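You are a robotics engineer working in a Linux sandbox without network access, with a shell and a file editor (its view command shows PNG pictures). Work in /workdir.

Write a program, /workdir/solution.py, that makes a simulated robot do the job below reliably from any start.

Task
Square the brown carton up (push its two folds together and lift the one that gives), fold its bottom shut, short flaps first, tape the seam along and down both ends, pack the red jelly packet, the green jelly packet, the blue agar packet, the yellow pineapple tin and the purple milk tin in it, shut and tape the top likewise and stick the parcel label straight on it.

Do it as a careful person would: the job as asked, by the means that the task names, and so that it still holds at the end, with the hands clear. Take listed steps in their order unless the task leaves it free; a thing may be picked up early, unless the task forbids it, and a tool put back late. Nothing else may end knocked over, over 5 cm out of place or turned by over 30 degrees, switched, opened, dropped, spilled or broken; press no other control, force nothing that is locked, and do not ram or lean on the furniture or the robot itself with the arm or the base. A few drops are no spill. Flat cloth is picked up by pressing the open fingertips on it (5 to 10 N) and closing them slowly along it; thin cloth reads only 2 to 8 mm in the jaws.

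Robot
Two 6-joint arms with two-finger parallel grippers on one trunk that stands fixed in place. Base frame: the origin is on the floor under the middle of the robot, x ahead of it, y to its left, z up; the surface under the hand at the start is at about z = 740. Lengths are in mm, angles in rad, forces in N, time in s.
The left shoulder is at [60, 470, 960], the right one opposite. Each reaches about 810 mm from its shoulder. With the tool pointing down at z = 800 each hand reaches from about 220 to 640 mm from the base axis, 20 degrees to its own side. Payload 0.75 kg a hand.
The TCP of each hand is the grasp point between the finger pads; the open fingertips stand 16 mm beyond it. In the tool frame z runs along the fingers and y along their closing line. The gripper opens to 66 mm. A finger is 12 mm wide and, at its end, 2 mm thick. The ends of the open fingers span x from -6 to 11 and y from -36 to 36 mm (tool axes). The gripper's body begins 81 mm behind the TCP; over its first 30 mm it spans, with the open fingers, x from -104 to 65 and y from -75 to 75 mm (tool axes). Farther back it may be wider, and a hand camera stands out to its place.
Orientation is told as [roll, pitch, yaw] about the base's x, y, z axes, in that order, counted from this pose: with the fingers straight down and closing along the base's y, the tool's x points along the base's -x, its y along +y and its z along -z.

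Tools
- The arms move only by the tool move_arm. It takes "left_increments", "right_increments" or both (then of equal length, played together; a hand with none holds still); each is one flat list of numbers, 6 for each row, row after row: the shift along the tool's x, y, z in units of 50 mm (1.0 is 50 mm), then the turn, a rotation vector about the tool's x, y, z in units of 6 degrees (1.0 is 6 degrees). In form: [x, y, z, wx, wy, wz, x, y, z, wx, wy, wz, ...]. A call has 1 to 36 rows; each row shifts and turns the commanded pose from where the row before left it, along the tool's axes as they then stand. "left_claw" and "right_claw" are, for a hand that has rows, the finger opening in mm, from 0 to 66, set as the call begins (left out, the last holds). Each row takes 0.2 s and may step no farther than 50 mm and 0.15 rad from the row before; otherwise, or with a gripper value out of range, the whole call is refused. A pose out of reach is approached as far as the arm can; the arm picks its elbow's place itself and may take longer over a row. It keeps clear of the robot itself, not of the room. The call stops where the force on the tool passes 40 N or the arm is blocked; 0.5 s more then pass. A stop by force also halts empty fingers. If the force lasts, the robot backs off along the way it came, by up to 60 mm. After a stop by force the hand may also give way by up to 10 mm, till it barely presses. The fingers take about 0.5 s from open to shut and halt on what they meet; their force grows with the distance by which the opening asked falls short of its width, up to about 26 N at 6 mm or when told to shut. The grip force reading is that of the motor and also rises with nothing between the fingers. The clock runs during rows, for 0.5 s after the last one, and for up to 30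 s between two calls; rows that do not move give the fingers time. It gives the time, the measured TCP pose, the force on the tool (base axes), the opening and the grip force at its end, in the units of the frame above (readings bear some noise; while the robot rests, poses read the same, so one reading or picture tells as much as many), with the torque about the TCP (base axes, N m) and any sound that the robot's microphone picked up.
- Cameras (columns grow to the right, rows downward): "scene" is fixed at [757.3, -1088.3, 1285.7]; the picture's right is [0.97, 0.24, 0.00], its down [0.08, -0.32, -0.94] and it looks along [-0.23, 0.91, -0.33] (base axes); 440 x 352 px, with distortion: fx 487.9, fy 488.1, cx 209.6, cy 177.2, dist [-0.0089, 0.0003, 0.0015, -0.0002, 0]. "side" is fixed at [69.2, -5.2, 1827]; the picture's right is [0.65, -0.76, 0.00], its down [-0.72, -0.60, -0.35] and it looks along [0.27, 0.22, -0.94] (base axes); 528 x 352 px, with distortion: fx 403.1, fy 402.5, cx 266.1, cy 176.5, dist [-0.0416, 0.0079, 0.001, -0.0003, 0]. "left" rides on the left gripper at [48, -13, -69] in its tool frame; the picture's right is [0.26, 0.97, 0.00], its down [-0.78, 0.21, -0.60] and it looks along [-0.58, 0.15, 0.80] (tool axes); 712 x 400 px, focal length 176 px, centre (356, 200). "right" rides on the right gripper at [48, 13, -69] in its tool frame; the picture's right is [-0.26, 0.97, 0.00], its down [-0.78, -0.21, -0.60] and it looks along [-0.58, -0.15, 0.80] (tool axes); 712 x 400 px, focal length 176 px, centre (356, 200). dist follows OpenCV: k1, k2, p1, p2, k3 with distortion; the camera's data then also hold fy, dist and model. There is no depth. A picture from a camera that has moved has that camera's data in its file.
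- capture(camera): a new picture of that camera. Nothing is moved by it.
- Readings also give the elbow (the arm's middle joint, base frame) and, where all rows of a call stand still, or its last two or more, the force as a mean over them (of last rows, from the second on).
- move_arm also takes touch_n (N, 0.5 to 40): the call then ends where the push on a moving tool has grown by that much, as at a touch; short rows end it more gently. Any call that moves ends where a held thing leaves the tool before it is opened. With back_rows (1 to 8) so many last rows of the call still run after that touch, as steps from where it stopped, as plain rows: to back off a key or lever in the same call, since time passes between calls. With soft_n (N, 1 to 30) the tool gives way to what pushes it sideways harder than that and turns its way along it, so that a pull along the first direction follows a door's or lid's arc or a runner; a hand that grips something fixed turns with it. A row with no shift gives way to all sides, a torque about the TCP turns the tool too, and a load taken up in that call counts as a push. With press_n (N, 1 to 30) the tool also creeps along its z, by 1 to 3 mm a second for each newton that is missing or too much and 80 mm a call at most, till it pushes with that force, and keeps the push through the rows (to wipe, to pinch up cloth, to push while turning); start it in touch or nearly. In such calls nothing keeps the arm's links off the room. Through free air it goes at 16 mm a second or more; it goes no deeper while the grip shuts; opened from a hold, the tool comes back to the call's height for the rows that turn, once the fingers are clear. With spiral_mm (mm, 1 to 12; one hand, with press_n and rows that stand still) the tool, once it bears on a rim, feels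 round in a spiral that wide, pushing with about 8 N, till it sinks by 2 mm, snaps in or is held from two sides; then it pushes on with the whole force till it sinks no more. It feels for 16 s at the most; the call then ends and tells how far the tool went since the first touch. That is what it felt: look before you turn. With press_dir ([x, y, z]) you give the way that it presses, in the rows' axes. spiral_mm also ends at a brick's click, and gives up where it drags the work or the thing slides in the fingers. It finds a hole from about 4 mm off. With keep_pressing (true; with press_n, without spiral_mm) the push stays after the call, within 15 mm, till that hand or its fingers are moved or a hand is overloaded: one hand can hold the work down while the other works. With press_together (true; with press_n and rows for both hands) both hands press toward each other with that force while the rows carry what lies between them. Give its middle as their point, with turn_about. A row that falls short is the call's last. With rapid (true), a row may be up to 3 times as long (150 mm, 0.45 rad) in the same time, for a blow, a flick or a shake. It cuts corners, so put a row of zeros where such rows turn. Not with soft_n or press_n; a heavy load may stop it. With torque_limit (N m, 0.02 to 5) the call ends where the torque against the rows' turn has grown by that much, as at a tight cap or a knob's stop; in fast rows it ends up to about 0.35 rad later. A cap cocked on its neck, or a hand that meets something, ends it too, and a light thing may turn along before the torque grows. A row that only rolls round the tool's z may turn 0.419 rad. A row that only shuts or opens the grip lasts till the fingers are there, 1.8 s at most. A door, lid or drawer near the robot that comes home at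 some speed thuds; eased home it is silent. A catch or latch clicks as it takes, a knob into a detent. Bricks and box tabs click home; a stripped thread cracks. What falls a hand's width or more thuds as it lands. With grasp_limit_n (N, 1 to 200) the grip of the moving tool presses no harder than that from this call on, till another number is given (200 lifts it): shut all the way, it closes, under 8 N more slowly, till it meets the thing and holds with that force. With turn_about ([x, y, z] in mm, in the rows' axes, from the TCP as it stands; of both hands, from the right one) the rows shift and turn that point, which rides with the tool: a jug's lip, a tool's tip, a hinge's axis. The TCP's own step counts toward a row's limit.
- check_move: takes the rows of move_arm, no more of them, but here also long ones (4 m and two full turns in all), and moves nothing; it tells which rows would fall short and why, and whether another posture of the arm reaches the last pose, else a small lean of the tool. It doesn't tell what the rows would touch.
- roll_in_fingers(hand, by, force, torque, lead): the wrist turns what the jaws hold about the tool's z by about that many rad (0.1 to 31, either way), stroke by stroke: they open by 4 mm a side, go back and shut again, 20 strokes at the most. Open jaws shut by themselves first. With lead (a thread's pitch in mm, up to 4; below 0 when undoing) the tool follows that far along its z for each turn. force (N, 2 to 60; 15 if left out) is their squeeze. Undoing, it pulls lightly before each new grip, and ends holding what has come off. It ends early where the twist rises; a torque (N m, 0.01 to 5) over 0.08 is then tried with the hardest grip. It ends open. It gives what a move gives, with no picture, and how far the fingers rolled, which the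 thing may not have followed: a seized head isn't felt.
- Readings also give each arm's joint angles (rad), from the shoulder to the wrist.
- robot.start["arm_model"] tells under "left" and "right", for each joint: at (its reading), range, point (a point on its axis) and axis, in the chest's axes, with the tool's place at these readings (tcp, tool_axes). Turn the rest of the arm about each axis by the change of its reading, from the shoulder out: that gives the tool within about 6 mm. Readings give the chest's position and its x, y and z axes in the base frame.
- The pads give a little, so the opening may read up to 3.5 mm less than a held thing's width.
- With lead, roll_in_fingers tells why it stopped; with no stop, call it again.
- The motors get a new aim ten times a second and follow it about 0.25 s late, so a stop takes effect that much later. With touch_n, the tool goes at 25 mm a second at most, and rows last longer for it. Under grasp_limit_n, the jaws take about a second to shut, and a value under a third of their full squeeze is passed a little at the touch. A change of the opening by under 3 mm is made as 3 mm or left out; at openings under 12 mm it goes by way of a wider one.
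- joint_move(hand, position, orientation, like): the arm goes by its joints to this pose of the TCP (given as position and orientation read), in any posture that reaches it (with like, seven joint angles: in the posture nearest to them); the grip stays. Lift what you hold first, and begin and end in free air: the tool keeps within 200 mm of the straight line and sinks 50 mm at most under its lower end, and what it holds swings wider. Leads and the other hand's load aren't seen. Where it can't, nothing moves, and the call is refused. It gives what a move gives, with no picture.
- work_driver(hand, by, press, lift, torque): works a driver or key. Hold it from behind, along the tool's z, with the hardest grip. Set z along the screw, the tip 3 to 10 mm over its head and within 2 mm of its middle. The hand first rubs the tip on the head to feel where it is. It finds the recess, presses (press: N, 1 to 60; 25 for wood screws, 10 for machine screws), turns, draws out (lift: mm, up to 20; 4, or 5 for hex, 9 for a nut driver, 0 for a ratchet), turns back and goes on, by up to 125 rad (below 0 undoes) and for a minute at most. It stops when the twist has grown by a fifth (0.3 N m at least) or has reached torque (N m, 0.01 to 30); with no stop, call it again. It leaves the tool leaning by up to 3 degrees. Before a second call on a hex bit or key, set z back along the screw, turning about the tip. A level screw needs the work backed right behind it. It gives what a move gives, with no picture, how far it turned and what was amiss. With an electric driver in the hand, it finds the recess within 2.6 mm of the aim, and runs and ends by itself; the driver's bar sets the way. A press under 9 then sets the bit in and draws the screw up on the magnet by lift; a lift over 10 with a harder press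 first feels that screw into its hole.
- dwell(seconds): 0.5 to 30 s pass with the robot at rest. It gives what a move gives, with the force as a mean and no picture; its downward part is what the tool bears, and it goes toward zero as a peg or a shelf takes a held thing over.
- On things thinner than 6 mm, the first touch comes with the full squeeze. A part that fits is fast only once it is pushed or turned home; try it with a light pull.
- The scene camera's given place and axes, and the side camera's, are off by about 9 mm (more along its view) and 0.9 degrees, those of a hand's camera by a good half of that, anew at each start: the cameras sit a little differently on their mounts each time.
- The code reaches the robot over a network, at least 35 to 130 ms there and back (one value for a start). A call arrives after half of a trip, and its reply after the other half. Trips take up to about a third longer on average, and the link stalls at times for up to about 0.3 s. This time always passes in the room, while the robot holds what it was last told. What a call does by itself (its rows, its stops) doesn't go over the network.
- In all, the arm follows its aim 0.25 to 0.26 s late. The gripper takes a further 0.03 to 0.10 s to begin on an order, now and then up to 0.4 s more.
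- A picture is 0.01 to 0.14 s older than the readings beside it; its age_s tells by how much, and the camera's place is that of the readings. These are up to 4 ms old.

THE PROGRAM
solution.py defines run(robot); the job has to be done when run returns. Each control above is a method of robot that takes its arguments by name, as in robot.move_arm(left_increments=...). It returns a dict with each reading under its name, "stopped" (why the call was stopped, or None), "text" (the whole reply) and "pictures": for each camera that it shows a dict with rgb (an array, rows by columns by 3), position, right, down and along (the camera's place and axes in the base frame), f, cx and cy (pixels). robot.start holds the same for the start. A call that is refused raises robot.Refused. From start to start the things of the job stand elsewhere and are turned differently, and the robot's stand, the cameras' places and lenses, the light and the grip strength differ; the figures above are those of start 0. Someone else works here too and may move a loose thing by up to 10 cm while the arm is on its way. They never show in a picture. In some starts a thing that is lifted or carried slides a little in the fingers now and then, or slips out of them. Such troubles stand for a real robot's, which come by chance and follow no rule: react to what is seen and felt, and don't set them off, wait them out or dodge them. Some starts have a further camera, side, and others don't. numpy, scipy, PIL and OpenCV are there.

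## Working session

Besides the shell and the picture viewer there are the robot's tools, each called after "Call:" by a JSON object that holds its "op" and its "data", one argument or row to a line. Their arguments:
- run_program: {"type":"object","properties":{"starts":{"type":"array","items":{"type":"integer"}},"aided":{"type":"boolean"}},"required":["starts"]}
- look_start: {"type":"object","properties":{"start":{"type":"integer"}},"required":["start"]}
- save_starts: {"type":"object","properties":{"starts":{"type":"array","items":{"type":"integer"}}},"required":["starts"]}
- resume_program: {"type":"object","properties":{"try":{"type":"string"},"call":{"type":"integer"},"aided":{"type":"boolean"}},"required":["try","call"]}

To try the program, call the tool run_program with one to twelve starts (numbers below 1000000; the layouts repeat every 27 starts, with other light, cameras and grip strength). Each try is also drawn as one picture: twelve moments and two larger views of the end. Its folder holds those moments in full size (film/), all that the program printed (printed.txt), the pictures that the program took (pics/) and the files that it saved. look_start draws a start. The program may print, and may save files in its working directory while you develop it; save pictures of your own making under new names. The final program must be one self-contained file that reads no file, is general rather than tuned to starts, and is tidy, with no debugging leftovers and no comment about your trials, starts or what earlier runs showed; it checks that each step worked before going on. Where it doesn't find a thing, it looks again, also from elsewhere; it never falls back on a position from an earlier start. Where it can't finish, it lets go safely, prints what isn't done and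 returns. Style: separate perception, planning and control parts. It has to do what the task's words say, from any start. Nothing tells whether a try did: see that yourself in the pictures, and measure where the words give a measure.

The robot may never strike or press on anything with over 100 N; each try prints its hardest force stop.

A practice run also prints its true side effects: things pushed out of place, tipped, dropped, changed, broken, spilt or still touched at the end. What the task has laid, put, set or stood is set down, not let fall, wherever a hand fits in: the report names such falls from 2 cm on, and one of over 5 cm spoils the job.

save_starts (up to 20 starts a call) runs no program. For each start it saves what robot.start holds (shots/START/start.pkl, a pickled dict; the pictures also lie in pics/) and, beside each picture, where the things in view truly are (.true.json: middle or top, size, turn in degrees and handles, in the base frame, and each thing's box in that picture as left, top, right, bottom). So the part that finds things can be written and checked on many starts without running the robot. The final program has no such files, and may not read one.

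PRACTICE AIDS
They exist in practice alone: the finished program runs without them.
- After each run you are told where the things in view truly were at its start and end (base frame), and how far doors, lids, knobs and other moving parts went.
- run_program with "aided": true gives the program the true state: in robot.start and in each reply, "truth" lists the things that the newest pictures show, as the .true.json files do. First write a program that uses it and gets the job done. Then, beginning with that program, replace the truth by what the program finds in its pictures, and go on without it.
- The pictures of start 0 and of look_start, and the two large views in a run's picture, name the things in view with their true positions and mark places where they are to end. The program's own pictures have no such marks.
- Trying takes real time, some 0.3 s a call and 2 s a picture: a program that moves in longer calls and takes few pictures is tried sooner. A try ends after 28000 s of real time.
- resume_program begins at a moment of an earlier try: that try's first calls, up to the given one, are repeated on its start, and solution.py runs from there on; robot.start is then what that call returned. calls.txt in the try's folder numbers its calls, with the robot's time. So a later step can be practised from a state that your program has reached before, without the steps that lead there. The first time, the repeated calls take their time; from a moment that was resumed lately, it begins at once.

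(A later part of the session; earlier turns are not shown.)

```bash
cd /workdir && cat prog/2_plan.py
```

```text
# ======================================================================================
# Planning
# ======================================================================================

# ---- From tool poses to rows of joint angles -------------------------------------------

@dataclass(frozen=True)
class Way:
    """A tool pose to go to, with the push to be exerted there (base axes)."""
    p: np.ndarray
    R: np.ndarray
    push: np.ndarray = field(default_factory=ZERO.copy)
    wrist_up: bool = False
    by_joints: bool = False


@dataclass(frozen=True)
class Row:
    q: np.ndarray
    push: np.ndarray

    def toward(self, other, share):
        return Row(self.q + (other.q - self.q) * share, self.push + (other.push - self.push) * share)


def solve(hand, p, R, wrist_up):
    q = inverse(hand, p, R, wrist_up)
    if q is None:
        raise Unreachable(f'the {hand} hand cannot reach {np.round(p).tolist()}')
    return q


def leg(hand, start, way):
    """The row for each share of the leg from start to way: straight, or by the joints."""
    end = Row(solve(hand, way.p, way.R, way.wrist_up), way.push)
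    if way.by_joints or way.wrist_up != (start.q[4] < 0):
        return lambda share: start.toward(end, share)
    first = forward(hand, start.q)
    spin = rotvec(first.R.T @ way.R)

    def row(share):
        p, R = first.p + (way.p - first.p) * share, first.R @ turn(spin * share)
        return replace(start.toward(end, share), q=solve(hand, p, R, way.wrist_up))
    return row


def pieces(hand, a, b, step, spin):
    """Into how many rows the stretch between two rows has to be cut."""
    pa, pb = forward(hand, a.q), forward(hand, b.q)
    return max(np.linalg.norm(pb.p - pa.p) / step, np.abs(b.q - a.q).max() / 0.2,
               np.linalg.norm(rotvec(pa.R.T @ pb.R)) / (spin * DEG), 1e-3)


def plan_rows(starts, ways, step, spin):
    """Cut the hands' ways into rows; the n-th ways of both hands are reached together."""
    ways = {hand: w if isinstance(w, list) else [w] for hand, w in ways.items()}
    rows = [starts]
    for n in range(max(map(len, ways.values()))):
        legs = {hand: leg(hand, rows[-1][hand], w[min(n, len(w) - 1)]) for hand, w in ways.items()}
        count = int(np.ceil(max(pieces(hand, rows[-1][hand], legs[hand](1), step, spin)
                                for hand in ways)))
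        for k in range(1, count + 1):
            last, new = rows[-1], {hand: legs[hand](k / count) for hand in ways}
            if any(np.abs(new[hand].q - last[hand].q).max() > 2.5 for hand in ways):
                raise Unreachable('a wrist would have to turn past its stop')
            cuts = int(np.ceil(max(pieces(hand, last[hand], new[hand], step, spin)
                                   for hand in ways) / 1.15))
            rows += [{hand: last[hand].toward(new[hand], c / cuts) for hand in ways}
                     for c in range(1, cuts + 1)]
    return rows[1:]


# ---- Ways that many steps share --------------------------------------------------------

def reaching(point, R, contact=(0, 0, TIP), push=ZERO, **options):
    """The way that brings a point of the tool (the fingertips, unless told) to a point."""
    return Way(point - R @ vec(*contact), R, push, **options)


def raised(way, by):
    return replace(way, p=way.p + Z * by, push=ZERO)


def drawn_back(way, by):
    return replace(way, p=way.p - way.R[:, 2] * by, push=ZERO)


def both(steps):
    """A list of {hand: way} as {hand: list of ways}."""
    return {hand: [step[hand] for step in steps] for hand in steps[0]}


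def firsts(ways):
    return {hand: series[0] for hand, series in ways.items()}


def within_reach(hand, way):
    q = inverse(hand, way.p, way.R, way.wrist_up)
    return q is not None and q[2] > 0.75


def passable(hand, ways):
    """Whether the arm can follow these ways, from the first one on."""
    try:
        plan_rows({hand: Row(solve(hand, ways[0].p, ways[0].R, False), ZERO)}, {hand: ways[1:]}, 10, 6)
    except Unreachable:
        return False
    return all(within_reach(hand, way) for way in ways)


def highest(hand, way, height):
    """The way raised to a height over the table, or as near to that as the arm reaches."""
    for rise in np.arange(TABLE + height - way.p[2], 0, -10):
        if within_reach(hand, raised(way, rise)):
            return raised(way, rise)
    return raised(way, 0)


def getting_clear(hand, way, height):
    """Back along the fingers, as far as the arm reaches, and then up."""
    back = next((w for w in (drawn_back(way, by) for by in (50, 25)) if within_reach(hand, w)), raised(way, 0))
    return [back, highest(hand, back, height)]


def over_the_top(hand, start, end, height):
    """Up, across by the joints and down again."""
    return [highest(hand, start, height), replace(highest(hand, end, height), by_joints=True), end]


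def at_joints(hand, q):
    """A way by the joints; q is given for the right arm and mirrored for the left."""
    posture = forward(hand, for_hand(hand, q))
    return Way(posture.p, posture.R, by_joints=True)


SURVEY = [vec(*q) for q in (
    (0.30, 0.05, 1.75, 0.00, 1.10, 0.10), (0.55, 0.11, 1.87, 0.18, 0.55, -0.43),
    (0.72, -0.09, 2.05, 0.79, 0.33, 0.36), (0.93, 0.12, 1.62, -0.14, 1.31, 1.07),
    (0.01, 0.64, 1.18, 1.06, 1.71, 1.90), (-0.14, 0.52, 1.46, 0.87, 1.63, -0.25),
    (-0.18, 0.58, 1.51, 0.98, 1.69, -1.77), (0.11, 0.52, 1.38, 0.47, 1.76, -2.81),
    (-0.01, -0.09, 2.47, 1.90, 0.55, -2.54), (0.76, 0.35, 1.36, -0.10, 1.14, -2.52),
    (0.35, 0.20, 1.55, 0.00, 1.20, -0.20))]

REST = vec(0.25, -0.15, 1.75, 0.0, 1.25, 0.0)
LOOKOUTS = [REST + vec(swing, lean, -0.9 * lean, 0, 0.42 - 1.45 * lean, 0)
            for swing, leans in ((0.4, (0, 0.2, 0.4)), (-0.1, (0.4, 0.2, 0))) for lean in leans]
GLANCES = ((0, 0, 0), (70, 0, 50), (-70, 0, 50), (0, 80, 50), (0, -80, 50), (0, 0, 110))


def glance(point, R, ahead, number):
    """Looking at a point that lies ahead (tool axes); later glances come from other places."""
    return reaching(point, R, vec(*ahead) + GLANCES[number % len(GLANCES)])


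# ---- The tape gun on the table ---------------------------------------------------------

GUN_WEIGHT, GUN_MIDDLE = 4.0, vec(56, 10, 37)
PAD, PAD_HEIGHT = vec(0, 0, 9), 24.0
END_GRIP, TAPE_GRIP = 90.0, 60.0
GUN_TILT = USUAL_HOLD.tilt


def gun_park(goods):
    """A place for the gun beyond whatever stands on the right."""
    return Spot(485, min(-430, min(spot.y for spot in goods) - 135), 0)


def gun_return(home):
    """The gun's own place, or a finger's width off it where the box has come to stand close by."""
    return replace(home, y=home.y - np.clip(home.y + 215, 0, 15))


def gun_held(spot, flipped, grip, rise=0.0, pitch=0.0, nearer=0.0, pad=PAD_HEIGHT):
    """The fingers on the handle, so far from the gun's middle, which is raised about its roller.

    pitch leans the fingers toward the roller; nearer draws the gun along toward the robot.
    """
    s, lever = -1 if flipped else 1, GUN_END + grip
    u = s * (GUN_END - lever * cos(rise) + pad * sin(rise)) - nearer
    return reaching(spot.at(u, 0, lever * sin(rise) + pad * cos(rise)), aim(spot.yaw, s * pitch), PAD)


def to_handle(spot, flipped, grip):
    """Down well clear of the gun's side plate, then along the handle."""
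    clear = gun_held(spot, flipped, max(grip, 74))
    return [raised(clear, 45), clear, gun_held(spot, flipped, grip)]


def for_the_wrist(spot):
    """The spot, turned by as little as it takes to keep the right wrist off its stops."""
    outward = heading(spot.at() - SHOULDER['right'])
    return replace(spot, yaw=outward + np.clip(wrap(spot.yaw - outward), -160, 160))


def gun_raising(spot, flipped):
    """The gun swings in the fingers till it nearly stands on its roller."""
    nearer = -30 * max(0, cos(spot.yaw)) if flipped else max(0, (spot.x - 400) * cos(spot.yaw))
    return [gun_held(spot, flipped, END_GRIP, 65 * k, 15 * k, nearer * k) for k in (0.2, 0.4, 0.6, 0.8, 1)]


def gun_lifting(way):
    """Off the table, and round till the hand faces ahead."""
    return [raised(way, 55), Way(way.p + 55 * Z, aim(0, 15), by_joints=True)]


def gun_laying(spot, flipped, slid=0.0):
    """The reverse of raising: the roller touches down first and is drawn to its place."""
    nearer = 25 if flipped else max(-25, spot.x - 415)
    return [gun_held(spot, flipped, END_GRIP + slid, rise, 35 * rise / 65, nearer * share, 2 * GUN_AXIS - PAD_HEIGHT)
            for rise, share in ((65, 1), (55, 0.95), (42, 0.9), (28, 0.85), (14, 0.7), (5, 0), (-0.4, 0))]


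def gun_taking(spot, slid=0.0):
    """The flipped gun swings to its working angle, and from there on turns with the hand."""
    return [gun_held(spot, True, TAPE_GRIP + slid, rise, min(0, 90 - GUN_TILT - rise), -rise / 4)
            for rise in (0, 12, 25, 37, 45, 65)]


def gun_tipping(R, p, room):
    """Onto the handle of a gun that stands on its roll, over toward a place with room, and off it again."""
    handle, foot = p - 70 * R[:, 0], p + R @ vec(*HUB, 0) - ROLL_RADIUS * Z
    sides = sorted((R[:, 2], -R[:, 2]), key=lambda side: side @ (foot - room.at()))
    for tilt, side, quarter in product((0, 25, -25), sides, (90, -90)):
        pivot, hand = foot + 25 * side, aim(heading(side) + quarter, tilt)
        leans = (about(np.cross(Z, side), angle) for angle in (0, 13, 26, 39, 52))
        ways = [reaching(pivot + lean @ (handle - pivot), lean @ hand, PAD) for lean in leans]
        ways = [drawn_back(ways[0], 70), *ways, drawn_back(ways[-1], 50)]
        if passable('right', ways):
            return ways
    raise Unreachable('the tape gun stands out of reach')


def gun_upright(spot):
    return reaching(spot.at(-90, 0, 270), aim(spot.yaw, GUN_TILT), PAD)


# ---- Squaring the carton and standing it up --------------------------------------------

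CORNER, FLANK, FINGER_WIDTH = vec(-6, 0, TIP), vec(-6, 0, TIP - 12), 12.0
POKES = ((17, 46), (24, 40), (12, 50))
STOOD_UP, WORK = Spot(393, 0, -90), Spot(405, 0, -48)


def free_stretch(goods):
    """The y of the nearest goods on the right and on the left of the carton."""
    ys = [spot.y for spot in goods]
    return max([-500] + [y for y in ys if y < -100]), min([400] + [y for y in ys if y > 0])


def squaring_place(goods):
    """Where both arms reach the flat carton's folds and both hands clear the goods."""
    right, left = free_stretch(goods)
    return Spot(430, np.clip((right + 410 + left - 266) / 2, -70, 120), -90)


def tube_place(goods, label):
    return Spot(465, np.clip(min(free_stretch(goods)[1] - 280, label.y - 350), -95, 0), -90)


def pressing_flat(spot, height, push=ZERO):
    """The fingertips on top of the flat carton."""
    return {hand: reaching(spot.at(u, -35, height), aim(spot.yaw + 90 - s * 90, 24), push=push)
            for (hand, s), u in zip(SIDES, (-50, 190))}


def dragging(start, end):
    steps = []
    for share in (0.02, 0.25, 0.5, 0.75, 1):
        now, ahead = (pressing_flat(start.toward(end, k), 10) for k in (share, share + 0.01))
        steps.append({hand: replace(way, push=1.5 * unit(ahead[hand].p - way.p) - 4 * Z) for hand, way in now.items()})
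    return both(steps)


def squeezing(a, b, tilts, squeeze, apart=0.0, down=(0, 0), contacts=(CORNER, CORNER)):
    """The left fingertips at a and the right ones at b, pushing toward each other."""
    line = unit(b - a)
    return {hand: reaching(point - s * apart * unit(line * (1, 1, 0)), aim(heading(s * line), tilt), contact,
                           s * squeeze * line - weight * Z)
            for (hand, s), point, tilt, weight, contact in zip(SIDES, (a, b), tilts, down, contacts)}


def flat_folds(spot, poke, squeeze, lifted=0.0, apart=0.0, down=0.0):
    """The flat carton between the hands; it gives most easily when poked between its layers.

    poke holds the tilts that bring the fingers' corners to that height as they stand on the table.
    """
    left, right = (FINGER_WIDTH * sin(tilt) for tilt in poke)
    a = spot.at(-LENGTH / 2, 0, left + 5 * lifted)
    b = spot.at(LENGTH / 2 + WIDTH - 10 * lifted ** 2, 0, right + 85 * lifted)
    return squeezing(a, b, (poke[0] + 12 * lifted, poke[1] - 14 * lifted), squeeze, apart, (down, down))


def open_folds(spot, shear, tipped, squeeze, apart=0.0, down=0.0):
    """The opened carton between the hands, tipped up about its lower right crease."""
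    crease, rise = spot.at(LENGTH / 2, 0, BOARD + min(3, tipped)), shear - tipped
    tilts = max(17 + min(18, tipped), rise - 40), 8 + 0.4 * tipped
    skin = BOARD * sin(rise) * spot.U
    a = crease + LENGTH * (Z * sin(tipped) - spot.U * cos(tipped)) - skin
    b = crease + WIDTH * (Z * sin(rise) + spot.U * cos(rise)) + skin
    a[2] = max(a[2], TABLE + FINGER_WIDTH * sin(tilts[0]))
    b += spot.U * (TIP - FLANK[2]) * max(0, sin(tilts[1] + rise - 90))
    return squeezing(a, b, tilts, squeeze, apart, (down, 0), (CORNER, FLANK))


def pushing_open(spot, shear):
    """The right fold is pushed up along its arc, as far as the left hand leaves room."""
    return both([open_folds(spot, angle, 0, 3, down=1) for angle in np.linspace(shear, max(shear, 66), 4)])


def overbending(start, end, shear):
    """Card springs back, so it is bent as far past square as it goes."""
    states = ((max(78, shear + 8), 10, 5), (max(94, shear + 16), 28, 5), (115, 42, 5), (135, 50, 6), (135, 50, 13))
    return both([open_folds(start.toward(end, min(1, n / 3)), *state) for n, state in enumerate(states)])


def letting_out(spot):
    states = ((125, 40, 4), (108, 25, 3), (95, 14, 2), (85, 6, 1), (80, 6, 0, 20))
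    return both([open_folds(spot, *state) for state in states])


def pinch(spot, middle, tumble=90.0, tilt=24.0, beyond=0.0):
    """Both hands on the short flaps, or so far beyond; at tumble 0 these point at the robot, at 90 up."""
    up = about(spot.U, -tumble) @ -spot.V
    return {hand: Way(spot.at(-s * (LENGTH + BOARD) / 2, 0, middle) + (SHORT_HINGE + 60 + beyond) * up,
                      aim(spot.yaw + 90, tilt)) for hand, s in SIDES}


def to_lying_flaps(tube):
    """From the robot's side onto the short flaps of the lying carton."""
    high, near, there = (pinch(spot, HALF_WIDTH, 0, tilt) for spot, tilt in
                         ((tube.shifted(v=-50), 30), (tube, 55), (tube, 65)))
    return [{hand: raised(drawn_back(high[hand], 15), 140) for hand in HANDS},
            {hand: drawn_back(near[hand], 45) for hand in HANDS},
            {hand: drawn_back(there[hand], 25) for hand in HANDS}, there]


def tumbling(start, end):
    return both([pinch(start.toward(end, a / 90), STANDING * sin(a) + HALF_WIDTH * cos(a) + 14 - a / 15, a, 65 - a)
                 for a in range(0, 91, 10)])


def carrying(start, end, middle):
    return both([pinch(start.toward(end, share), middle + 10) for share in (0, 0.25, 0.5, 0.75, 1)])


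def in_corners(spot, height, inset, spread=0.0):
    """Closed fingers inside two opposite corners of the open box, pushing outward."""
    return {hand: reaching(spot.at(-s * (LENGTH / 2 - inset - 3), s * (WIDTH / 2 - inset), height),
< truncated lines 350-356 >
...end, 130, 32)])


def box_glance(spot, top, number=0, afar=False):
    """Both cameras on the box, each from its own side; from afar they leave room to work at it."""
    azimuth, tilt, distance = (84, 42, 330) if afar else (72, 32, 200)
    return {hand: glance(spot.at(height=top - 40), aim(-s * azimuth, tilt), (-20, 0, distance), number)
            for hand, s in SIDES}


# ---- Flaps -----------------------------------------------------------------------------

@dataclass(frozen=True)
class Box:
    """The opened carton: the left hand has the short flap at -u and the long flap at +v."""
    spot: Spot
    middle: float

    @property
    def top(self):
        return self.middle + LONG_HINGE + BOARD / 2

    def tips(self, u, v, over, azimuth, tilt, down=0.0):
        """The fingertips so far over the shut box's top."""
        return reaching(self.spot.at(u, v, self.top + over), aim(azimuth, tilt), push=-down * Z)

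    def on_flap(self, hand, long, angle, radius, R, force=0.0, face=1):
        """The fingertips on a flap's outer (1) or inner (-1) face."""
        s = dict(SIDES)[hand]
        out, side, hinge = (s * self.spot.V, WIDTH, LONG_HINGE) if long else (-s * self.spot.U, LENGTH, SHORT_HINGE)
        normal = face * (out * cos(angle) + Z * sin(angle))
        point = (self.spot.at(height=self.middle + hinge - 1) + out * (side + BOARD) / 2
                 + radius * (Z * cos(angle) - out * sin(angle)) + 6.5 * normal)
        return reaching(point, R, push=-force * normal)

    def straddling(self, states):
        """Both hands, closing along the box; a state is u, v, height over the top, tilt and push inward."""
        return both([{hand: replace(self.tips(-s * u, v, over, self.spot.yaw + 90, tilt), push=s * force * self.spot.U)
                      for hand, s in SIDES} for u, v, over, tilt, force in states])


OVER_SHORT_FLAP = ((156, 10, 87, 25, 0),)
SHORT_FLAP_IN = ((156, 22, 42, 18, 0), (135, 22, 39, 18, 3), (108, 22, 34, 18, 5.5), (98, 22, 24, 18, 5.5),
                 (100, 22, 7, 18, 3), (101, 22, -30, 18, 0), (103, 22, -30, 18, 0))
OFF_SHORT_FLAP = ((99, 22, 22, 18, 0), (120, 10, 92, 25, 0))


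def folding_long(box, hand, start):
    """Closed fingers push a long flap from outside until it lies flat."""
    R = aim(-dict(SIDES)[hand] * 90, 45)
    return [box.on_flap(hand, True, angle, 56, R, np.interp(angle, (-60, 0, 12, 88), (0, 1.5, 3, 6)))
            for angle in range(start, 91, 15)]


def outside_long(box, hand, v, over):
    """Over a long flap's edge and down on its outer side."""
    s = dict(SIDES)[hand]
    return [box.tips(-s * 20, s * v, 100, -s * 90, 45), box.tips(0, s * v, over, -s * 90, 45)]


def off_long(box, hand):
    s = dict(SIDES)[hand]
    return [box.tips(0, s * 30, 42, -s * 90, 45), box.tips(-s * 30, s * 60, 95, -s * 90, 45)]


def splaying(box, long):
    """From inside, the flaps are bent outward to make room for the hands."""
    def axes(hand):
        return aim(-60 if hand == 'left' else 70, 35) if long else aim(box.spot.yaw + 90, 22)
    steps = [{hand: box.on_flap(hand, long, angle, 55, axes(hand), 2 * (angle <= 0), -1) for hand in HANDS}
             for angle in (20, 0, -20, -40, -60, -80)]
    return both([{hand: raised(way, 45) for hand, way in steps[0].items()}] + steps
                + [{hand: raised(way, 85) for hand, way in steps[-2].items()}])


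def on_short(box, hand, angle, radius):
    force = np.interp(angle, (-60, 0, 90), (0, 1.5, 2))
    return box.on_flap(hand, False, angle, radius, aim(-dict(SIDES)[hand] * 90, 50), force)


def folding_short(box):
    """The splayed short flaps of the full box are pushed in with closed fingers."""
    outside = [{hand: box.tips(-s * 192, 0, over, -s * 90, 50) for hand, s in SIDES} for over in (115, 14)]
    return both(outside + [{hand: on_short(box, hand, angle, min(62, 63 - angle / 6)) for hand in HANDS}
                           for angle in (-65, -45, -30, -15, 0, 20, 40, 60, 80, 100, 114)])


def off_short(box):
    """The left hand eases its short flap; the right one leaves its own."""
    return {'left': on_short(box, 'left', 97, 40),
            'right': [box.tips(66, 0, 6, 90, 50), box.tips(80, 0, 66, 90, 50)]}


def bridging(box):
    """The right hand's open fingers come down on both short flaps."""
    return [box.tips(u, -35, over, box.spot.yaw + 90, 25)
            for u, over in ((27, 66), (19, 31), (13, 11), (2, -2), (0, -13))]


def to_far_long(box):
    return [box.tips(-75, 0, 16, -90, 50), box.tips(-110, 0, 96, -90, 50), *outside_long(box, 'left', 165, 20)]


def holding_far_long(box):
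    """The left hand folds the far long flap, keeping to its own side, and holds it down."""
    ways = folding_long(replace(box, spot=box.spot.shifted(u=-33)), 'left', -60)
    return ways + [replace(ways[-1], push=-14 * Z)]


def off_bridge(box):
    """The right hand leans away from the left one as it rises."""
    return [box.tips(0, -44, 14, box.spot.yaw + 90, 34), box.tips(8, -95, 70, box.spot.yaw + 100, 40),
            outside_long(box, 'right', 165, 20)[0]]


# ---- Taping ----------------------------------------------------------------------------

# The roller's way: u, v, height over the top, the gun's lean, push along u, push down.
AT_FIRST_END = ((-123, 0, -57, 0, 0, 0), (-121, 0, -57, -3, 11, 0))
UP_FIRST_END = ((-121, 0, -6, 0, 11, 0), (-122, 0, -4, 5, 2, 0), (-122, 0, 28, 8, 1, 0), (-90, 0, 28, 8, 0.5, 0))
ONTO_SEAM = ((-90, 0, 12, 8, 0.5, 14),)
SEAM_START = ((-70, 0, 12, 8, 2.5, 13),)
ALONG_SEAM = ((0, 0, 12, 15, 2.5, 13), (96, 0, 12, 45, 2.5, 9))
DOWN_SECOND_END = ((100, 0, 13, 58, 3, 0), (138, 0, 13, 62, 3, 0), (138, 0, -11, 66, 1, 2), (121, 0, -13, 68, -8, 1),
                   (121, 0, -58, 68, -8, 2))
CUTTING = ((121, 0, -56, 34, -5, 0),)
OFF_SECOND_END = ((160, 0, -56, 40, 0, 0), (190, -100, 41, 20, 0, 0))


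def to_first_end(box):
    places = ((-150, -140, 160 - box.top), (-150, -60, max(-57, 75 - box.top)), (-140, 0, -57))
    return [(*place, 0, 0, 0) for place in places]


def rolling(box, hold, states):
    spot = box.spot
    return [reaching(spot.at(u, v, box.top + over), about(spot.V, lean) @ aim(spot.yaw + 90, hold.tilt), hold.roller,
                     along * spot.U - down * Z) for u, v, over, lean, along, down in states]


def landing(box):
    """The left hand's open fingers press both long flaps down, then lean out of the gun's way."""
    yaw = box.spot.yaw
    return [box.tips(30, 0, over, yaw + swivel, tilt, down) for over, swivel, tilt, down in (
        (85, -18, 28, 0), (46, -18, 28, 2), (8, -18, 28, 8), (7, -42, 35, 6), (7, -60, 50, 6), (5, -65, 55, 17))]


def making_way(box):
    yaw = box.spot.yaw
    return [box.tips(30, 0, 9, yaw - 65, 55), box.tips(30, 15, 51, yaw - 65, 55), box.tips(-10, 110, 91, yaw - 52, 55)]


def steadying(box):
    return [box.tips(-35, 0, over, box.spot.yaw - 27, 45, down) for over, down in ((61, 0), (16, 0), (5, 4), (3, 20))]


SHOWING_GUN = reaching(vec(400, -235, TABLE + 270), aim(75, GUN_TILT), PAD)


def fit_to_tape(hold):
    return abs(hold.tilt - USUAL_HOLD.tilt) < 7 and np.linalg.norm(hold.roller - USUAL_HOLD.roller) < 20


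def gun_glance(number):
    return {'left': glance(SHOWING_GUN.p - 60 * Z, aim(-80, 55), (-30, 0, 250), number)}


def end_glances(box, number):
    """Each camera on the end of the box that lies on its side."""
    return {hand: glance(box.spot.at(-s * 95, 0, box.top - 30), aim(azimuth, 32), (-20, 0, 175), number)
            for (hand, s), azimuth in zip(SIDES, (-65, 85))}


# ---- Turning the box over --------------------------------------------------------------

def by_corners(spot, middle, roll, pitch, apart=1.0, squeeze=0.0, spin=180.0):
    """Open fingers astride two opposite corners; the box is rolled about the line between them."""
    diagonal = HALF_LENGTH * spot.U - HALF_WIDTH * spot.V
    rolled = about(unit(diagonal), roll)
    ways = {}
    for hand, s in SIDES:
        inward = s * unit(spot.U - spot.V)
        R = rolled @ aim(heading(inward), 90 - pitch, -s * spin)
        point = spot.at(height=middle) + rolled @ (-s * diagonal + (33 - apart) * inward - 22 * Z)
        ways[hand] = reaching(point, R, push=s * squeeze * unit(diagonal))
    return ways


def to_corners(spot):
    """The wrists wind up beforehand, so that they can make the half turn."""
    return ([by_corners(spot, STANDING + 100, 0, 35, 70, spin=spin) for spin in (0, 60, 120, 180)]
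            + [by_corners(spot, STANDING, 0, 35, apart) for apart in (45, 4)])


def off_corners(spot):
    return [by_corners(spot, middle, 180, pitch, apart)
            for middle, pitch, apart in ((SITTING - 2, -35, 2), (SITTING + 13, -35, 50), (200, -45, 60))]


def shifting(box, end):
    """The box slides along the table between the hands, whichever way its flaps stand."""
    def step(share, apart, squeeze=0, rise=0):
        return by_corners(box.spot.toward(end, share), max(box.middle, 91) + rise, 0, 35, apart, squeeze, spin=0)
    return [step(0, 70, rise=80), step(0, 45), step(0, 4), *(step(k / 4, 1, 9) for k in range(5)),
            step(1, 4), step(1, 45), step(1, 70, rise=80)]


def turning_over(start, end):
    aloft = Spot(415, 5, -52)
    return both([by_corners(start, STANDING + 25, 0, 33, squeeze=12)]
                + [by_corners(aloft, 195, roll, 30 - roll / 3, squeeze=12) for roll in range(0, 181, 15)]
                + [by_corners(end, middle, 180, -35, squeeze=12) for middle in (140, 65)])


def turned_over(spot):
    return spot.shifted(yaw=-2 * np.arctan2(HALF_WIDTH, HALF_LENGTH) / DEG)


# ---- Packing ---------------------------------------------------------------------------

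@dataclass(frozen=True)
class Cell:
    """A good's place in the box, and how the hand tilts along it and leans off its wall."""
    u: float
    v: float
    tilt: float
    lean: float


CELLS = dict(zip(GOODS, (Cell(62, 33, 28, 19), Cell(62, -33, 28, -19), Cell(-66, -30, 8, -12),
                         Cell(-70, 32, 8, 19), Cell(-12, 15, 0, 15))))
CARRYING = 215.0


def nearer_hand(spot):
    return 'left' if spot.y > 0 else 'right'


@dataclass(frozen=True)
class Obstacle:
    """A block on the table that the hand has to keep out of."""
    spot: Spot
    length: float
    width: float
    height: float

    def distance(self, points):
        local = (points - self.spot.at(height=self.height / 2)) @ about(Z, self.spot.yaw)
        beyond = np.abs(local) - vec(self.length, self.width, self.height) / 2
        return (np.linalg.norm(np.maximum(beyond, 0), axis=1) + np.minimum(beyond.max(1), 0)).min()


PLATFORM = Obstacle(Spot(100, 0, 0), 200, 1200, 115)


def obstacles(goods, label, gun_spot, box):
    return [Obstacle(spot, good.length, good.width, good.height) for good, spot in goods.items()] + [
        PLATFORM,
        Obstacle(label, LABEL_LENGTH + 10, LABEL_WIDTH + 10, FEEDER + 5),
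        Obstacle(label.shifted(u=25), 128, 130, FEEDER + 5),
        Obstacle(gun_spot.shifted(v=17), 2 * GUN_END, 130, 2 * GUN_AXIS),
        Obstacle(box.spot, LENGTH + 120, WIDTH + 10, box.top + 65),
        Obstacle(box.spot, LENGTH + 10, WIDTH + 120, box.top + 65)]


def hand_points(gap):
    """Points on the outside of the fingers, the gripper's body and the camera (tool axes)."""
    fingers = [(x * np.interp(back, (-TIP, 81), (6, 22)),
                y * (gap / 2 + np.interp(back, (-TIP, 0, 20, 40, 81), (2, 8, 20, 28, 42))), -back)
               for back in np.arange(-TIP, 81, 6) for x in (-1, 1) for y in (-1, 1)]
    body = [(x, y, z) for x in (-30, 0, 30) for y in (-75, -40, 0, 40, 75) for z in (-81, -115, -150)]
    ends = [(x, y, z - back) for x, z in ((-104, -85), (65, -62)) for y in (-30, 0, 30) for back in (0, 35, 70)]
    return np.array(fingers + body + ends)


def opening_for(good):
    return good.width + 11


def grasps(good, spot):
    """Ways to take a good, each with how far it is from the plainest one."""
    tilt = CELLS[good].tilt
    if good.lid:
        usual = -80 if nearer_hand(spot) == 'left' else -20
        options = [(aim(usual + swivel, tilt), 0, abs(swivel) / 30) for swivel in (0, 20, -20, 40, -40, 60)]
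    else:
        options = [(about(spot.U, lean) @ aim(spot.yaw + half_turn, tilt + more), back * cos(half_turn),
                    abs(lean) / 12 + abs(more) / 10 + back / 20 + half_turn / 90)
                   for lean in (0, 10, -10, 20, -20) for more in (0, 10, -10) for back in (0, 10)
                   for half_turn in (0, 180)]
    return [(Way(spot.at(-back, 0, good.height - 1 + 12 * abs(R[2, 1])), R), oddness) for R, back, oddness in options]


def picking(good, spot, around):
    """The plainest grasp that leaves the hand room among the obstacles around."""
    hand, points = nearer_hand(spot), hand_points(opening_for(good))

    def merit(grasp):
        way, oddness = grasp
        swept = np.vstack([points @ way.R.T + drawn_back(way, by).p for by in (0, 28, 55)])
        return min([7] + [obstacle.distance(swept) for obstacle in around]) - oddness
    for way, _ in sorted(grasps(good, spot), key=merit, reverse=True):
        if passable(hand, [drawn_back(way, 85), way, *lifting(hand, way)]):
            return way
    raise Unreachable(f'the {good.name} lies out of reach')


def lifting(hand, way):
    """Straight off the table, then back along the fingers and up past the flaps."""
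    return [raised(way, 30), *getting_clear(hand, raised(way, 30), CARRYING)]


def packing(box, good, middle):
    """The way that sets a good into its cell; middle is the good's, in the tool's axes."""
    cell, spot = CELLS[good], box.spot
    height = FLOOR + good.height / 2 + good.width / 2 * sin(abs(cell.lean)) + 3
    return reaching(spot.at(cell.u, cell.v, height), about(spot.U, cell.lean) @ aim(spot.yaw, cell.tilt), middle)


# ---- The label -------------------------------------------------------------------------

LABEL_V, LABEL_BITE = -30.0, 12.0


def at_label(spot, u, height, tilt=70):
    """The left fingers, one above the other, pointing along the label."""
    return reaching(spot.at(u, 0, height), aim(spot.yaw, tilt, 90), wrist_up=True)


def peeling(label):
    end = LABEL_BITE - LABEL_LENGTH / 2
    return [at_label(label, end - back, FEEDER + up)
            for back, up in ((45, 22), (0, 2), (30, 12), (100, 42), (120, 102))]


def laying_label(box):
    """The drooping far end touches first; the hand then sinks and draws back."""
    line = box.spot.shifted(v=LABEL_V)
    return [at_label(line, u, box.top + over, tilt) for u, over, tilt in (
        (-26, 95, 70), (-26, 58, 70), (-32, 40, 68), (-40, 23, 65), (-44, 6, 62),
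        (-44, 13, 62), (-80, 17, 62), (-130, 65, 62))]


def ready_to_dab(box):
    return box.tips(120, -100, 165, 60, 20)


def dabbing(box, u):
    return [box.tips(u, LABEL_V + v, over, box.spot.yaw + 90, 20, down)
            for v in (-18, 18) for over, down in ((14, 0), (2, 7), (14, 0))]
```

```bash
cd /workdir && cat tools/mont.py; ls runs/120_start1012/pics | head -8; grep -c capture runs/120_start1012/calls.txt; awk '{printf "%s:%s:%s ", $1,$2,substr($4,1,1)}' runs/120_start1012/calls.txt | fold -w 220 | sed -n 8,40p
```

```text
import sys, numpy as np, cv2
def mont(files, cols, scale=1.0, out='view/m.png', labels=None):
    ims=[cv2.imread(f) if isinstance(f,str) else f for f in files]
    ims=[cv2.resize(i,None,fx=scale,fy=scale,interpolation=cv2.INTER_CUBIC if scale>1 else cv2.INTER_AREA) for i in ims]
    h=max(i.shape[0] for i in ims); w=max(i.shape[1] for i in ims)
    rows=(len(ims)+cols-1)//cols
    M=np.zeros((rows*h,cols*w,3),np.uint8)
    for k,i in enumerate(ims):
        r,c=divmod(k,cols); M[r*h:r*h+i.shape[0],c*w:c*w+i.shape[1]]=i
        lab=labels[k] if labels else (files[k].split('/')[-1] if isinstance(files[k],str) else str(k))
        cv2.putText(M,lab,(c*w+3,r*h+12),cv2.FONT_HERSHEY_SIMPLEX,0.42,(0,255,255),1)
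    cv2.imwrite(out,M)
if __name__=='__main__':
    mont(sys.argv[4:],int(sys.argv[2]),float(sys.argv[3]),sys.argv[1])
000_left.json
000_left.png
000_right.json
000_right.png
000_scene.json
000_scene.png
000_side.json
000_side.png
98
.7:m 144:339.5:m 145:343.7:m 146:345.1:m 147:346.3:m 148:350.1:m 149:350.2:c 150:350.3:c 151:352.4:m 152:352.5:c 153:352.6:c 154:355.4:m 155:361.1:m 156:364.9:m 157:366.1:m 158:374.0:m 159:376.6:m 160:378.0:m 161:380.4:m
 162:382.2:m 163:384.6:m 164:384.7:c 165:384.8:c 166:389.6:m 167:390.6:m 168:394.2:m 169:398.5:m 170:399.7:m 171:401.3:m 172:402.3:m 173:406.6:m 174:406.6:c 175:406.8:c 176:413.5:m 177:419.3:m 178:421.4:m 179:425.4:m 180
:431.2:m 181:433.2:m 182:435.6:m 183:435.7:c 184:435.8:c 185:439.6:m 186:439.7:c 187:441.7:m 188:444.5:m 189:447.3:m 190:449.3:m 191:451.2:m 192:451.4:c 193:457.7:m 194:459.3:m 195:460.4:m 196:462.7:m 197:464.9:m 198:465
.0:c 199:468.5:m 200:468.6:c 201:470.9:m 202:473.9:m 203:476.5:m 204:478.5:m 205:479.9:m 206:480.0:c 207:486.1:m 208:487.9:m 209:489.1:m 210:491.3:m 211:493.7:m 212:493.8:c 213:497.6:m 214:497.6:c 215:499.5:m 216:502.3:m
 217:505.3:m 218:507.3:m 219:508.7:m 220:508.8:c 221:514.7:m 222:516.3:m 223:517.5:m 224:519.9:m 225:522.1:m 226:522.1:c 227:526.3:m 228:526.4:c 229:527.8:m 230:530.8:m 231:533.6:m 232:535.6:m 233:537.0:m 234:537.1:c 235
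:543.3:m 236:544.9:m 237:546.0:m 238:548.2:m 239:550.6:m 240:550.7:c 241:555.3:m 242:555.4:c 243:556.8:m 244:559.6:m 245:562.4:m 246:564.4:m 247:566.4:m 248:566.5:c 249:570.2:m 250:572.0:m 251:573.2:m 252:575.4:m 253:580
.0:m 254:580.1:c 255:582.3:m 256:582.3:c 257:582.4:c 258:588.0:m 259:589.7:m 260:597.5:m 261:599.6:m 262:603.2:m 263:605.4:m 264:610.4:m 265:616.6:m 266:621.8:m 267:623.3:m 268:629.1:m 269:634.6:d 270:637.8:m 271:640.5:m
 272:640.5:c 273:640.7:c 274:644.6:m 275:644.9:c 276:647.9:m 277:650.0:m 278:653.8:m 279:657.0:m 280:658.2:m 281:659.8:m 282:665.6:m 283:667.8:m 284:667.9:c 285:670.1:m 286:670.2:c 287:672.6:m 288:679.6:m 289:685.8:m 290
:688.2:m 291:693.8:m 292:695.6:m 293:696.8:m 294:701.0:m 295:708.9:m 296:710.8:m 297:714.0:m 298:715.5:m 299:723.3:m 300:725.1:m 301:730.7:m 302:734.3:m 303:736.1:m 304:739.1:m 305:740.7:m 306:743.5:m 307:747.7:m 308:749
.1:m 309:750.3:m 310:753.8:m 311:753.8:c 312:754.0:c 313:757.8:m 314:757.9:c 315:760.7:m 316:762.7:m 317:766.3:m 318:769.3:m 319:770.5:m 320:772.1:m 321:777.9:m 322:780.3:m 323:780.4:c 324:782.6:m 325:782.7:c 326:784.8:m
 327:791.8:m 328:798.2:m 329:800.6:m 330:806.4:m 331:808.3:m 332:809.5:m 333:813.7:m 334:821.5:m 335:823.5:m 336:826.7:m 337:828.1:m 338:835.9:m 339:837.7:m 340:843.3:m 341:847.0:m 342:848.8:m 343:851.8:m 344:853.4:m 345
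:856.2:m 346:860.4:m 347:861.8:m 348:863.0:m 349:866.4:m 350:866.5:c 351:866.6:c 352:870.7:m 353:870.8:c 354:873.5:m 355:875.5:m 356:879.6:m 357:882.6:m 358:883.8:m 359:885.5:m 360:891.5:m 361:893.9:m 362:894.0:c 363:896
.2:m 364:896.3:c 365:898.4:m 366:905.4:m 367:911.8:m 368:914.2:m 369:919.8:m 370:921.8:m 371:923.0:m 372:927.2:m 373:935.0:m 374:937.0:m 375:940.0:m 376:941.4:m 377:949.3:m 378:951.2:m 379:956.8:m 380:960.4:m 381:962.2:m
 382:965.3:m 383:966.9:m 384:969.7:m 385:974.0:m 386:975.4:m 387:976.5:m 388:980.0:m 389:980.1:c 390:980.2:c 391:984.3:m 392:984.4:c 393:987.0:m 394:989.0:m 395:992.7:m 396:995.7:m 397:996.9:m 398:998.4:m 399:1004.5:m 40
0:1006.9:m 401:1006.9:c 402:1009.2:m 403:1009.2:c 404:1011.4:m 405:1018.4:m 406:1025.0:m 407:1027.4:m 408:1033.0:m 409:1034.8:m 410:1036.0:m 411:1040.2:m 412:1048.0:m 413:1050.0:m 414:1053.0:m 415:1054.5:m 416:1062.4:m 4
17:1064.0:m 418:1069.6:m 419:1073.2:m 420:1075.0:m 421:1078.0:m 422:1079.6:m 423:1082.4:m 424:1086.6:m 425:1088.0:m 426:1089.2:m 427:1092.6:m 428:1092.7:c 429:1092.8:c 430:1096.9:m 431:1097.0:c 432:1099.7:m 433:1101.7:m 
434:1105.3:m 435:1108.2:m 436:1109.4:m 437:1111.1:m 438:1116.9:m 439:1119.3:m 440:1119.3:c 441:1121.6:m 442:1121.7:c 443:1123.8:m 444:1130.8:m 445:1137.4:m 446:1139.8:m 447:1145.4:m 448:1147.2:m 449:1148.6:m 450:1152.8:m
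 451:1160.6:m 452:1162.6:m 453:1165.6:m 454:1167.0:m 455:1174.8:m 456:1176.4:m 457:1182.2:m 458:1185.8:m 459:1187.5:m 460:1190.8:m 461:1192.3:m 462:1195.2:m 463:1199.4:m 464:1200.8:m 465:1202.0:m 466:1205.4:m 467:1205.5:
c 468:1205.6:c 469:1209.7:m 470:1209.8:c 471:1212.6:m 472:1214.6:m 473:1218.7:m 474:1221.7:m 475:1222.9:m 476:1224.5:m 477:1230.3:m 478:1232.8:m 479:1232.8:c 480:1235.1:m 481:1235.2:c 482:1237.3:m 483:1244.3:m 484:1250.9
:m 485:1253.3:m 486:1259.0:m 487:1261.0:m 488:1262.2:m 489:1266.4:m 490:1274.2:m 491:1276.2:m 492:1279.2:m 493:1280.8:m 494:1288.7:m 495:1290.3:m 496:1295.9:m 497:1299.5:m 498:1301.3:m 499:1304.3:m 500:1305.9:m 501:1308.
8:m 502:1313.0:m 503:1314.4:m 504:1315.7:m 505:1319.1:m 506:1319.2:c 507:1319.3:c 508:1321.0:m 509:1322.6:m 510:1324.1:j 511:1325.7:m 512:1327.1:j 
```

```bash
cd /workdir && ls runs/120_start1012/pics | grep png | sed -n 5,200p | tr '\n' ' '; for s in 1012 1013 1014 1015 1017; do echo; echo $s; awk '$4=="capture"{printf "%s:%s ", $1,$2}' runs/120_start$s/calls.txt; done
```

```text
005_left.png 006_right.png 008_left.png 009_right.png 012_left.png 013_right.png 015_left.png 016_right.png 019_left.png 020_right.png 022_left.png 023_right.png 026_left.png 027_right.png 029_left.png 030_right.png 033_left.png 034_right.png 037_left.png 038_right.png 041_left.png 042_right.png 046_right.png 064_right.png 068_left.png 069_right.png 077_left.png 078_right.png 099_left.png 100_right.png 118_left.png 119_right.png 128_left.png 129_right.png 138_left.png 139_right.png 141_right.png 152_left.png 154_left.png 183_left.png 184_right.png 186_left.png 187_right.png 200_left.png 201_right.png 211_left.png 212_right.png 221_left.png 222_right.png 224_left.png 231_right.png 237_left.png 240_left.png 246_right.png 253_left.png 255_left.png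 261_right.png 268_left.png 270_left.png 276_right.png 283_left.png 285_right.png 291_left.png 298_right.png 300_left.png 301_right.png 317_left.png 318_right.png 320_right.png 330_left.png 332_left.png 359_left.png 360_right.png 362_right.png 372_left.png 374_left.png 401_left.png 402_right.png 404_right.png 413_left.png 415_left.png 442_left.png 443_right.png 445_right.png 455_left.png 457_left.png 483_left.png 484_right.png 486_right.png 496_left.png 498_left.png 524_left.png 525_right.png 527_right.png 536_left.png 538_left.png 565_left.png 566_right.png 
1012
4:5.2 5:5.3 7:7.8 8:7.9 10:11.2 11:11.3 13:14.2 14:14.3 16:18.8 17:18.9 19:23.0 20:23.1 22:26.6 23:26.7 25:30.3 26:30.4 28:34.8 29:34.9 31:40.0 32:40.1 34:45.5 35:45.6 38:61.2 51:92.5 54:99.8 55:99.9 61:114.4 62:114.5 78:154.9 79:155.0 94:192.1 95:192.2 102:215.3 103:215.4 110:237.5 111:237.6 113:241.4 122:263.7 124:265.9 149:350.2 150:350.3 152:352.5 153:352.6 164:384.7 165:384.8 174:406.6 175:406.8 183:435.7 184:435.8 186:439.7 192:451.4 198:465.0 200:468.6 206:480.0 212:493.8 214:497.6 220:508.8 226:522.1 228:526.4 234:537.1 240:550.7 242:555.4 248:566.5 254:580.1 256:582.3 257:582.4 272:640.5 273:640.7 275:644.9 284:667.9 286:670.2 311:753.8 312:754.0 314:757.9 323:780.4 325:782.7 350:866.5 351:866.6 353:870.8 362:894.0 364:896.3 389:980.1 390:980.2 392:984.4 401:1006.9 403:1009.2 428:1092.7 429:1092.8 431:1097.0 440:1119.3 442:1121.7 467:1205.5 468:1205.6 470:1209.8 479:1232.8 481:1235.2 506:1319.2 507:1319.3 
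1013
4:5.0 5:5.2 7:7.8 8:7.9 10:11.2 11:11.3 13:14.3 14:14.4 16:18.9 17:19.0 19:23.2 20:23.3 22:26.8 23:26.9 25:30.5 26:30.6 28:35.0 29:35.1 31:40.2 32:40.4 34:45.7 35:45.9 38:61.5 51:93.7 54:101.0 55:101.1 61:116.1 62:116.2 77:155.8 78:155.9 93:195.5 94:195.6 101:220.2 102:220.4 109:245.1 110:245.2 112:249.3 121:272.3 123:274.5 148:359.7 149:359.8 151:362.0 152:362.1 163:394.2 164:394.3 173:418.4 174:418.4 182:449.6 183:449.7 185:453.4 191:465.1 197:478.1 199:481.4 205:492.9 211:505.6 213:509.5 223:534.0 225:537.8 227:540.5 233:554.2 239:566.3 241:570.0 247:581.0 253:593.3 255:597.9 261:610.3 267:623.8 269:626.0 270:626.1 285:687.1 286:687.2 288:691.3 297:714.5 299:716.8 324:801.5 325:801.6 327:803.8 328:803.9 331:811.0 346:844.5 348:846.4 350:848.3 352:851.1 354:853.0 356:855.0 372:895.8 374:897.7 376:899.6 378:902.4 380:904.3 382:906.2 397:965.8 400:971.8 401:972.0 406:987.8 407:987.9 410:994.7 426:1046.5 
1014
4:4.3 5:4.4 7:6.8 8:6.9 10:10.2 11:10.2 13:13.1 14:13.1 16:17.6 17:17.6 19:21.7 20:21.7 22:25.2 23:25.3 25:28.7 26:28.8 28:33.0 29:33.1 31:38.1 32:38.2 34:43.4 35:43.5 38:59.1 51:89.9 54:97.4 55:97.5 61:112.7 62:112.7 78:153.0 79:153.0 94:191.4 95:191.4 102:216.2 103:216.3 110:239.4 111:239.4 113:243.2 122:265.1 124:267.2 149:350.5 150:350.5 152:352.6 153:352.7 155:354.5 156:354.6 158:358.6 167:380.5 169:382.6 194:465.1 195:465.1 197:467.5 198:467.5 209:499.7 210:499.8 219:522.4 220:522.5 228:552.2 229:552.3 231:556.5 237:568.5 243:582.4 245:585.8 251:597.1 257:610.1 259:614.0 265:625.5 271:639.2 273:643.4 284:665.0 286:669.0 292:681.5 298:694.9 300:699.4 306:711.3 312:724.5 314:726.7 315:726.7 319:744.3 320:744.4 335:804.0 336:804.0 338:807.9 347:830.0 349:832.3 374:914.9 375:915.0 377:918.9 386:940.9 388:943.1 413:1025.9 414:1025.9 416:1029.8 425:1051.8 427:1054.0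 452:1136.4 453:1136.5 455:1138.6 456:1138.7 459:1145.7 472:1177.2 474:1179.8 477:1186.0 478:1186.1 481:1192.6 497:1244.1 
1015
4:4.5 5:4.6 7:7.1 8:7.2 10:10.5 11:10.6 13:13.5 14:13.6 16:18.1 17:18.1 19:22.3 20:22.3 22:25.8 23:25.9 25:29.4 26:29.5 28:33.8 29:33.9 31:39.0 32:39.1 34:44.4 35:44.5 38:60.0 51:92.3 54:99.3 55:99.4 61:112.9 62:113.0 76:150.1 77:150.2 92:188.8 93:188.9 100:213.8 101:213.9 108:238.2 109:238.3 111:242.5 120:265.0 122:267.1 147:352.8 148:352.9 150:355.1 151:355.2 162:386.8 163:386.9 172:409.9 173:410.0 181:440.8 182:440.9 186:459.5 187:459.6 189:462.6 195:474.6 201:486.4 203:489.4 209:501.2 215:513.0 217:516.6 223:528.4 229:541.2 231:544.8 237:555.8 243:568.1 245:572.6 251:585.1 257:599.7 259:602.0 260:602.1 264:620.9 265:621.0 283:681.1 284:681.2 294:710.2 295:710.3 305:739.7 306:739.8 308:743.0 309:743.0 311:746.2 312:746.3 
1017
4:4.3 5:4.4 7:6.9 8:6.9 10:10.2 11:10.3 13:13.1 14:13.2 16:17.7 17:17.8 19:21.9 20:21.9 22:25.4 23:25.5 25:29.1 26:29.2 28:33.5 29:33.6 31:38.7 32:38.8 34:44.1 35:44.2 38:59.8 51:92.3 54:99.7 55:99.7 61:114.5 62:114.6 78:157.2 79:157.3 81:160.4 82:160.5 88:173.2 89:173.3 104:212.6 105:212.7 120:251.3 121:251.3 128:276.1 129:276.2 136:300.7 137:300.8 139:304.6 148:327.6 150:329.7 175:413.4 176:413.5 178:415.6 179:415.8 190:447.5 191:447.6 200:470.2 201:470.2 209:500.3 210:500.4 212:504.2 214:506.4 220:518.3 226:532.5 228:536.1 234:547.8 240:561.3 242:565.3 248:576.6 254:589.5 256:593.5 262:604.5 268:617.9 270:622.5 276:633.8 282:647.0 284:649.2 285:649.3 289:667.6 290:667.7 305:727.3 306:727.4 308:731.2 317:754.9 319:756.9 344:840.5 345:840.6 347:842.7 348:842.8 351:849.9 364:883.6 367:889.7 368:889.8 371:896.6 387:947.5 
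```

```bash
cd /workdir && P=runs/120_start1012/pics; python3 tools/mont.py view/m.png 2 1.0 $P/152_left.png $P/330_left.png $P/372_left.png $P/413_left.png $P/359_left.png $P/360_right.png
```

```text
(no output)
```

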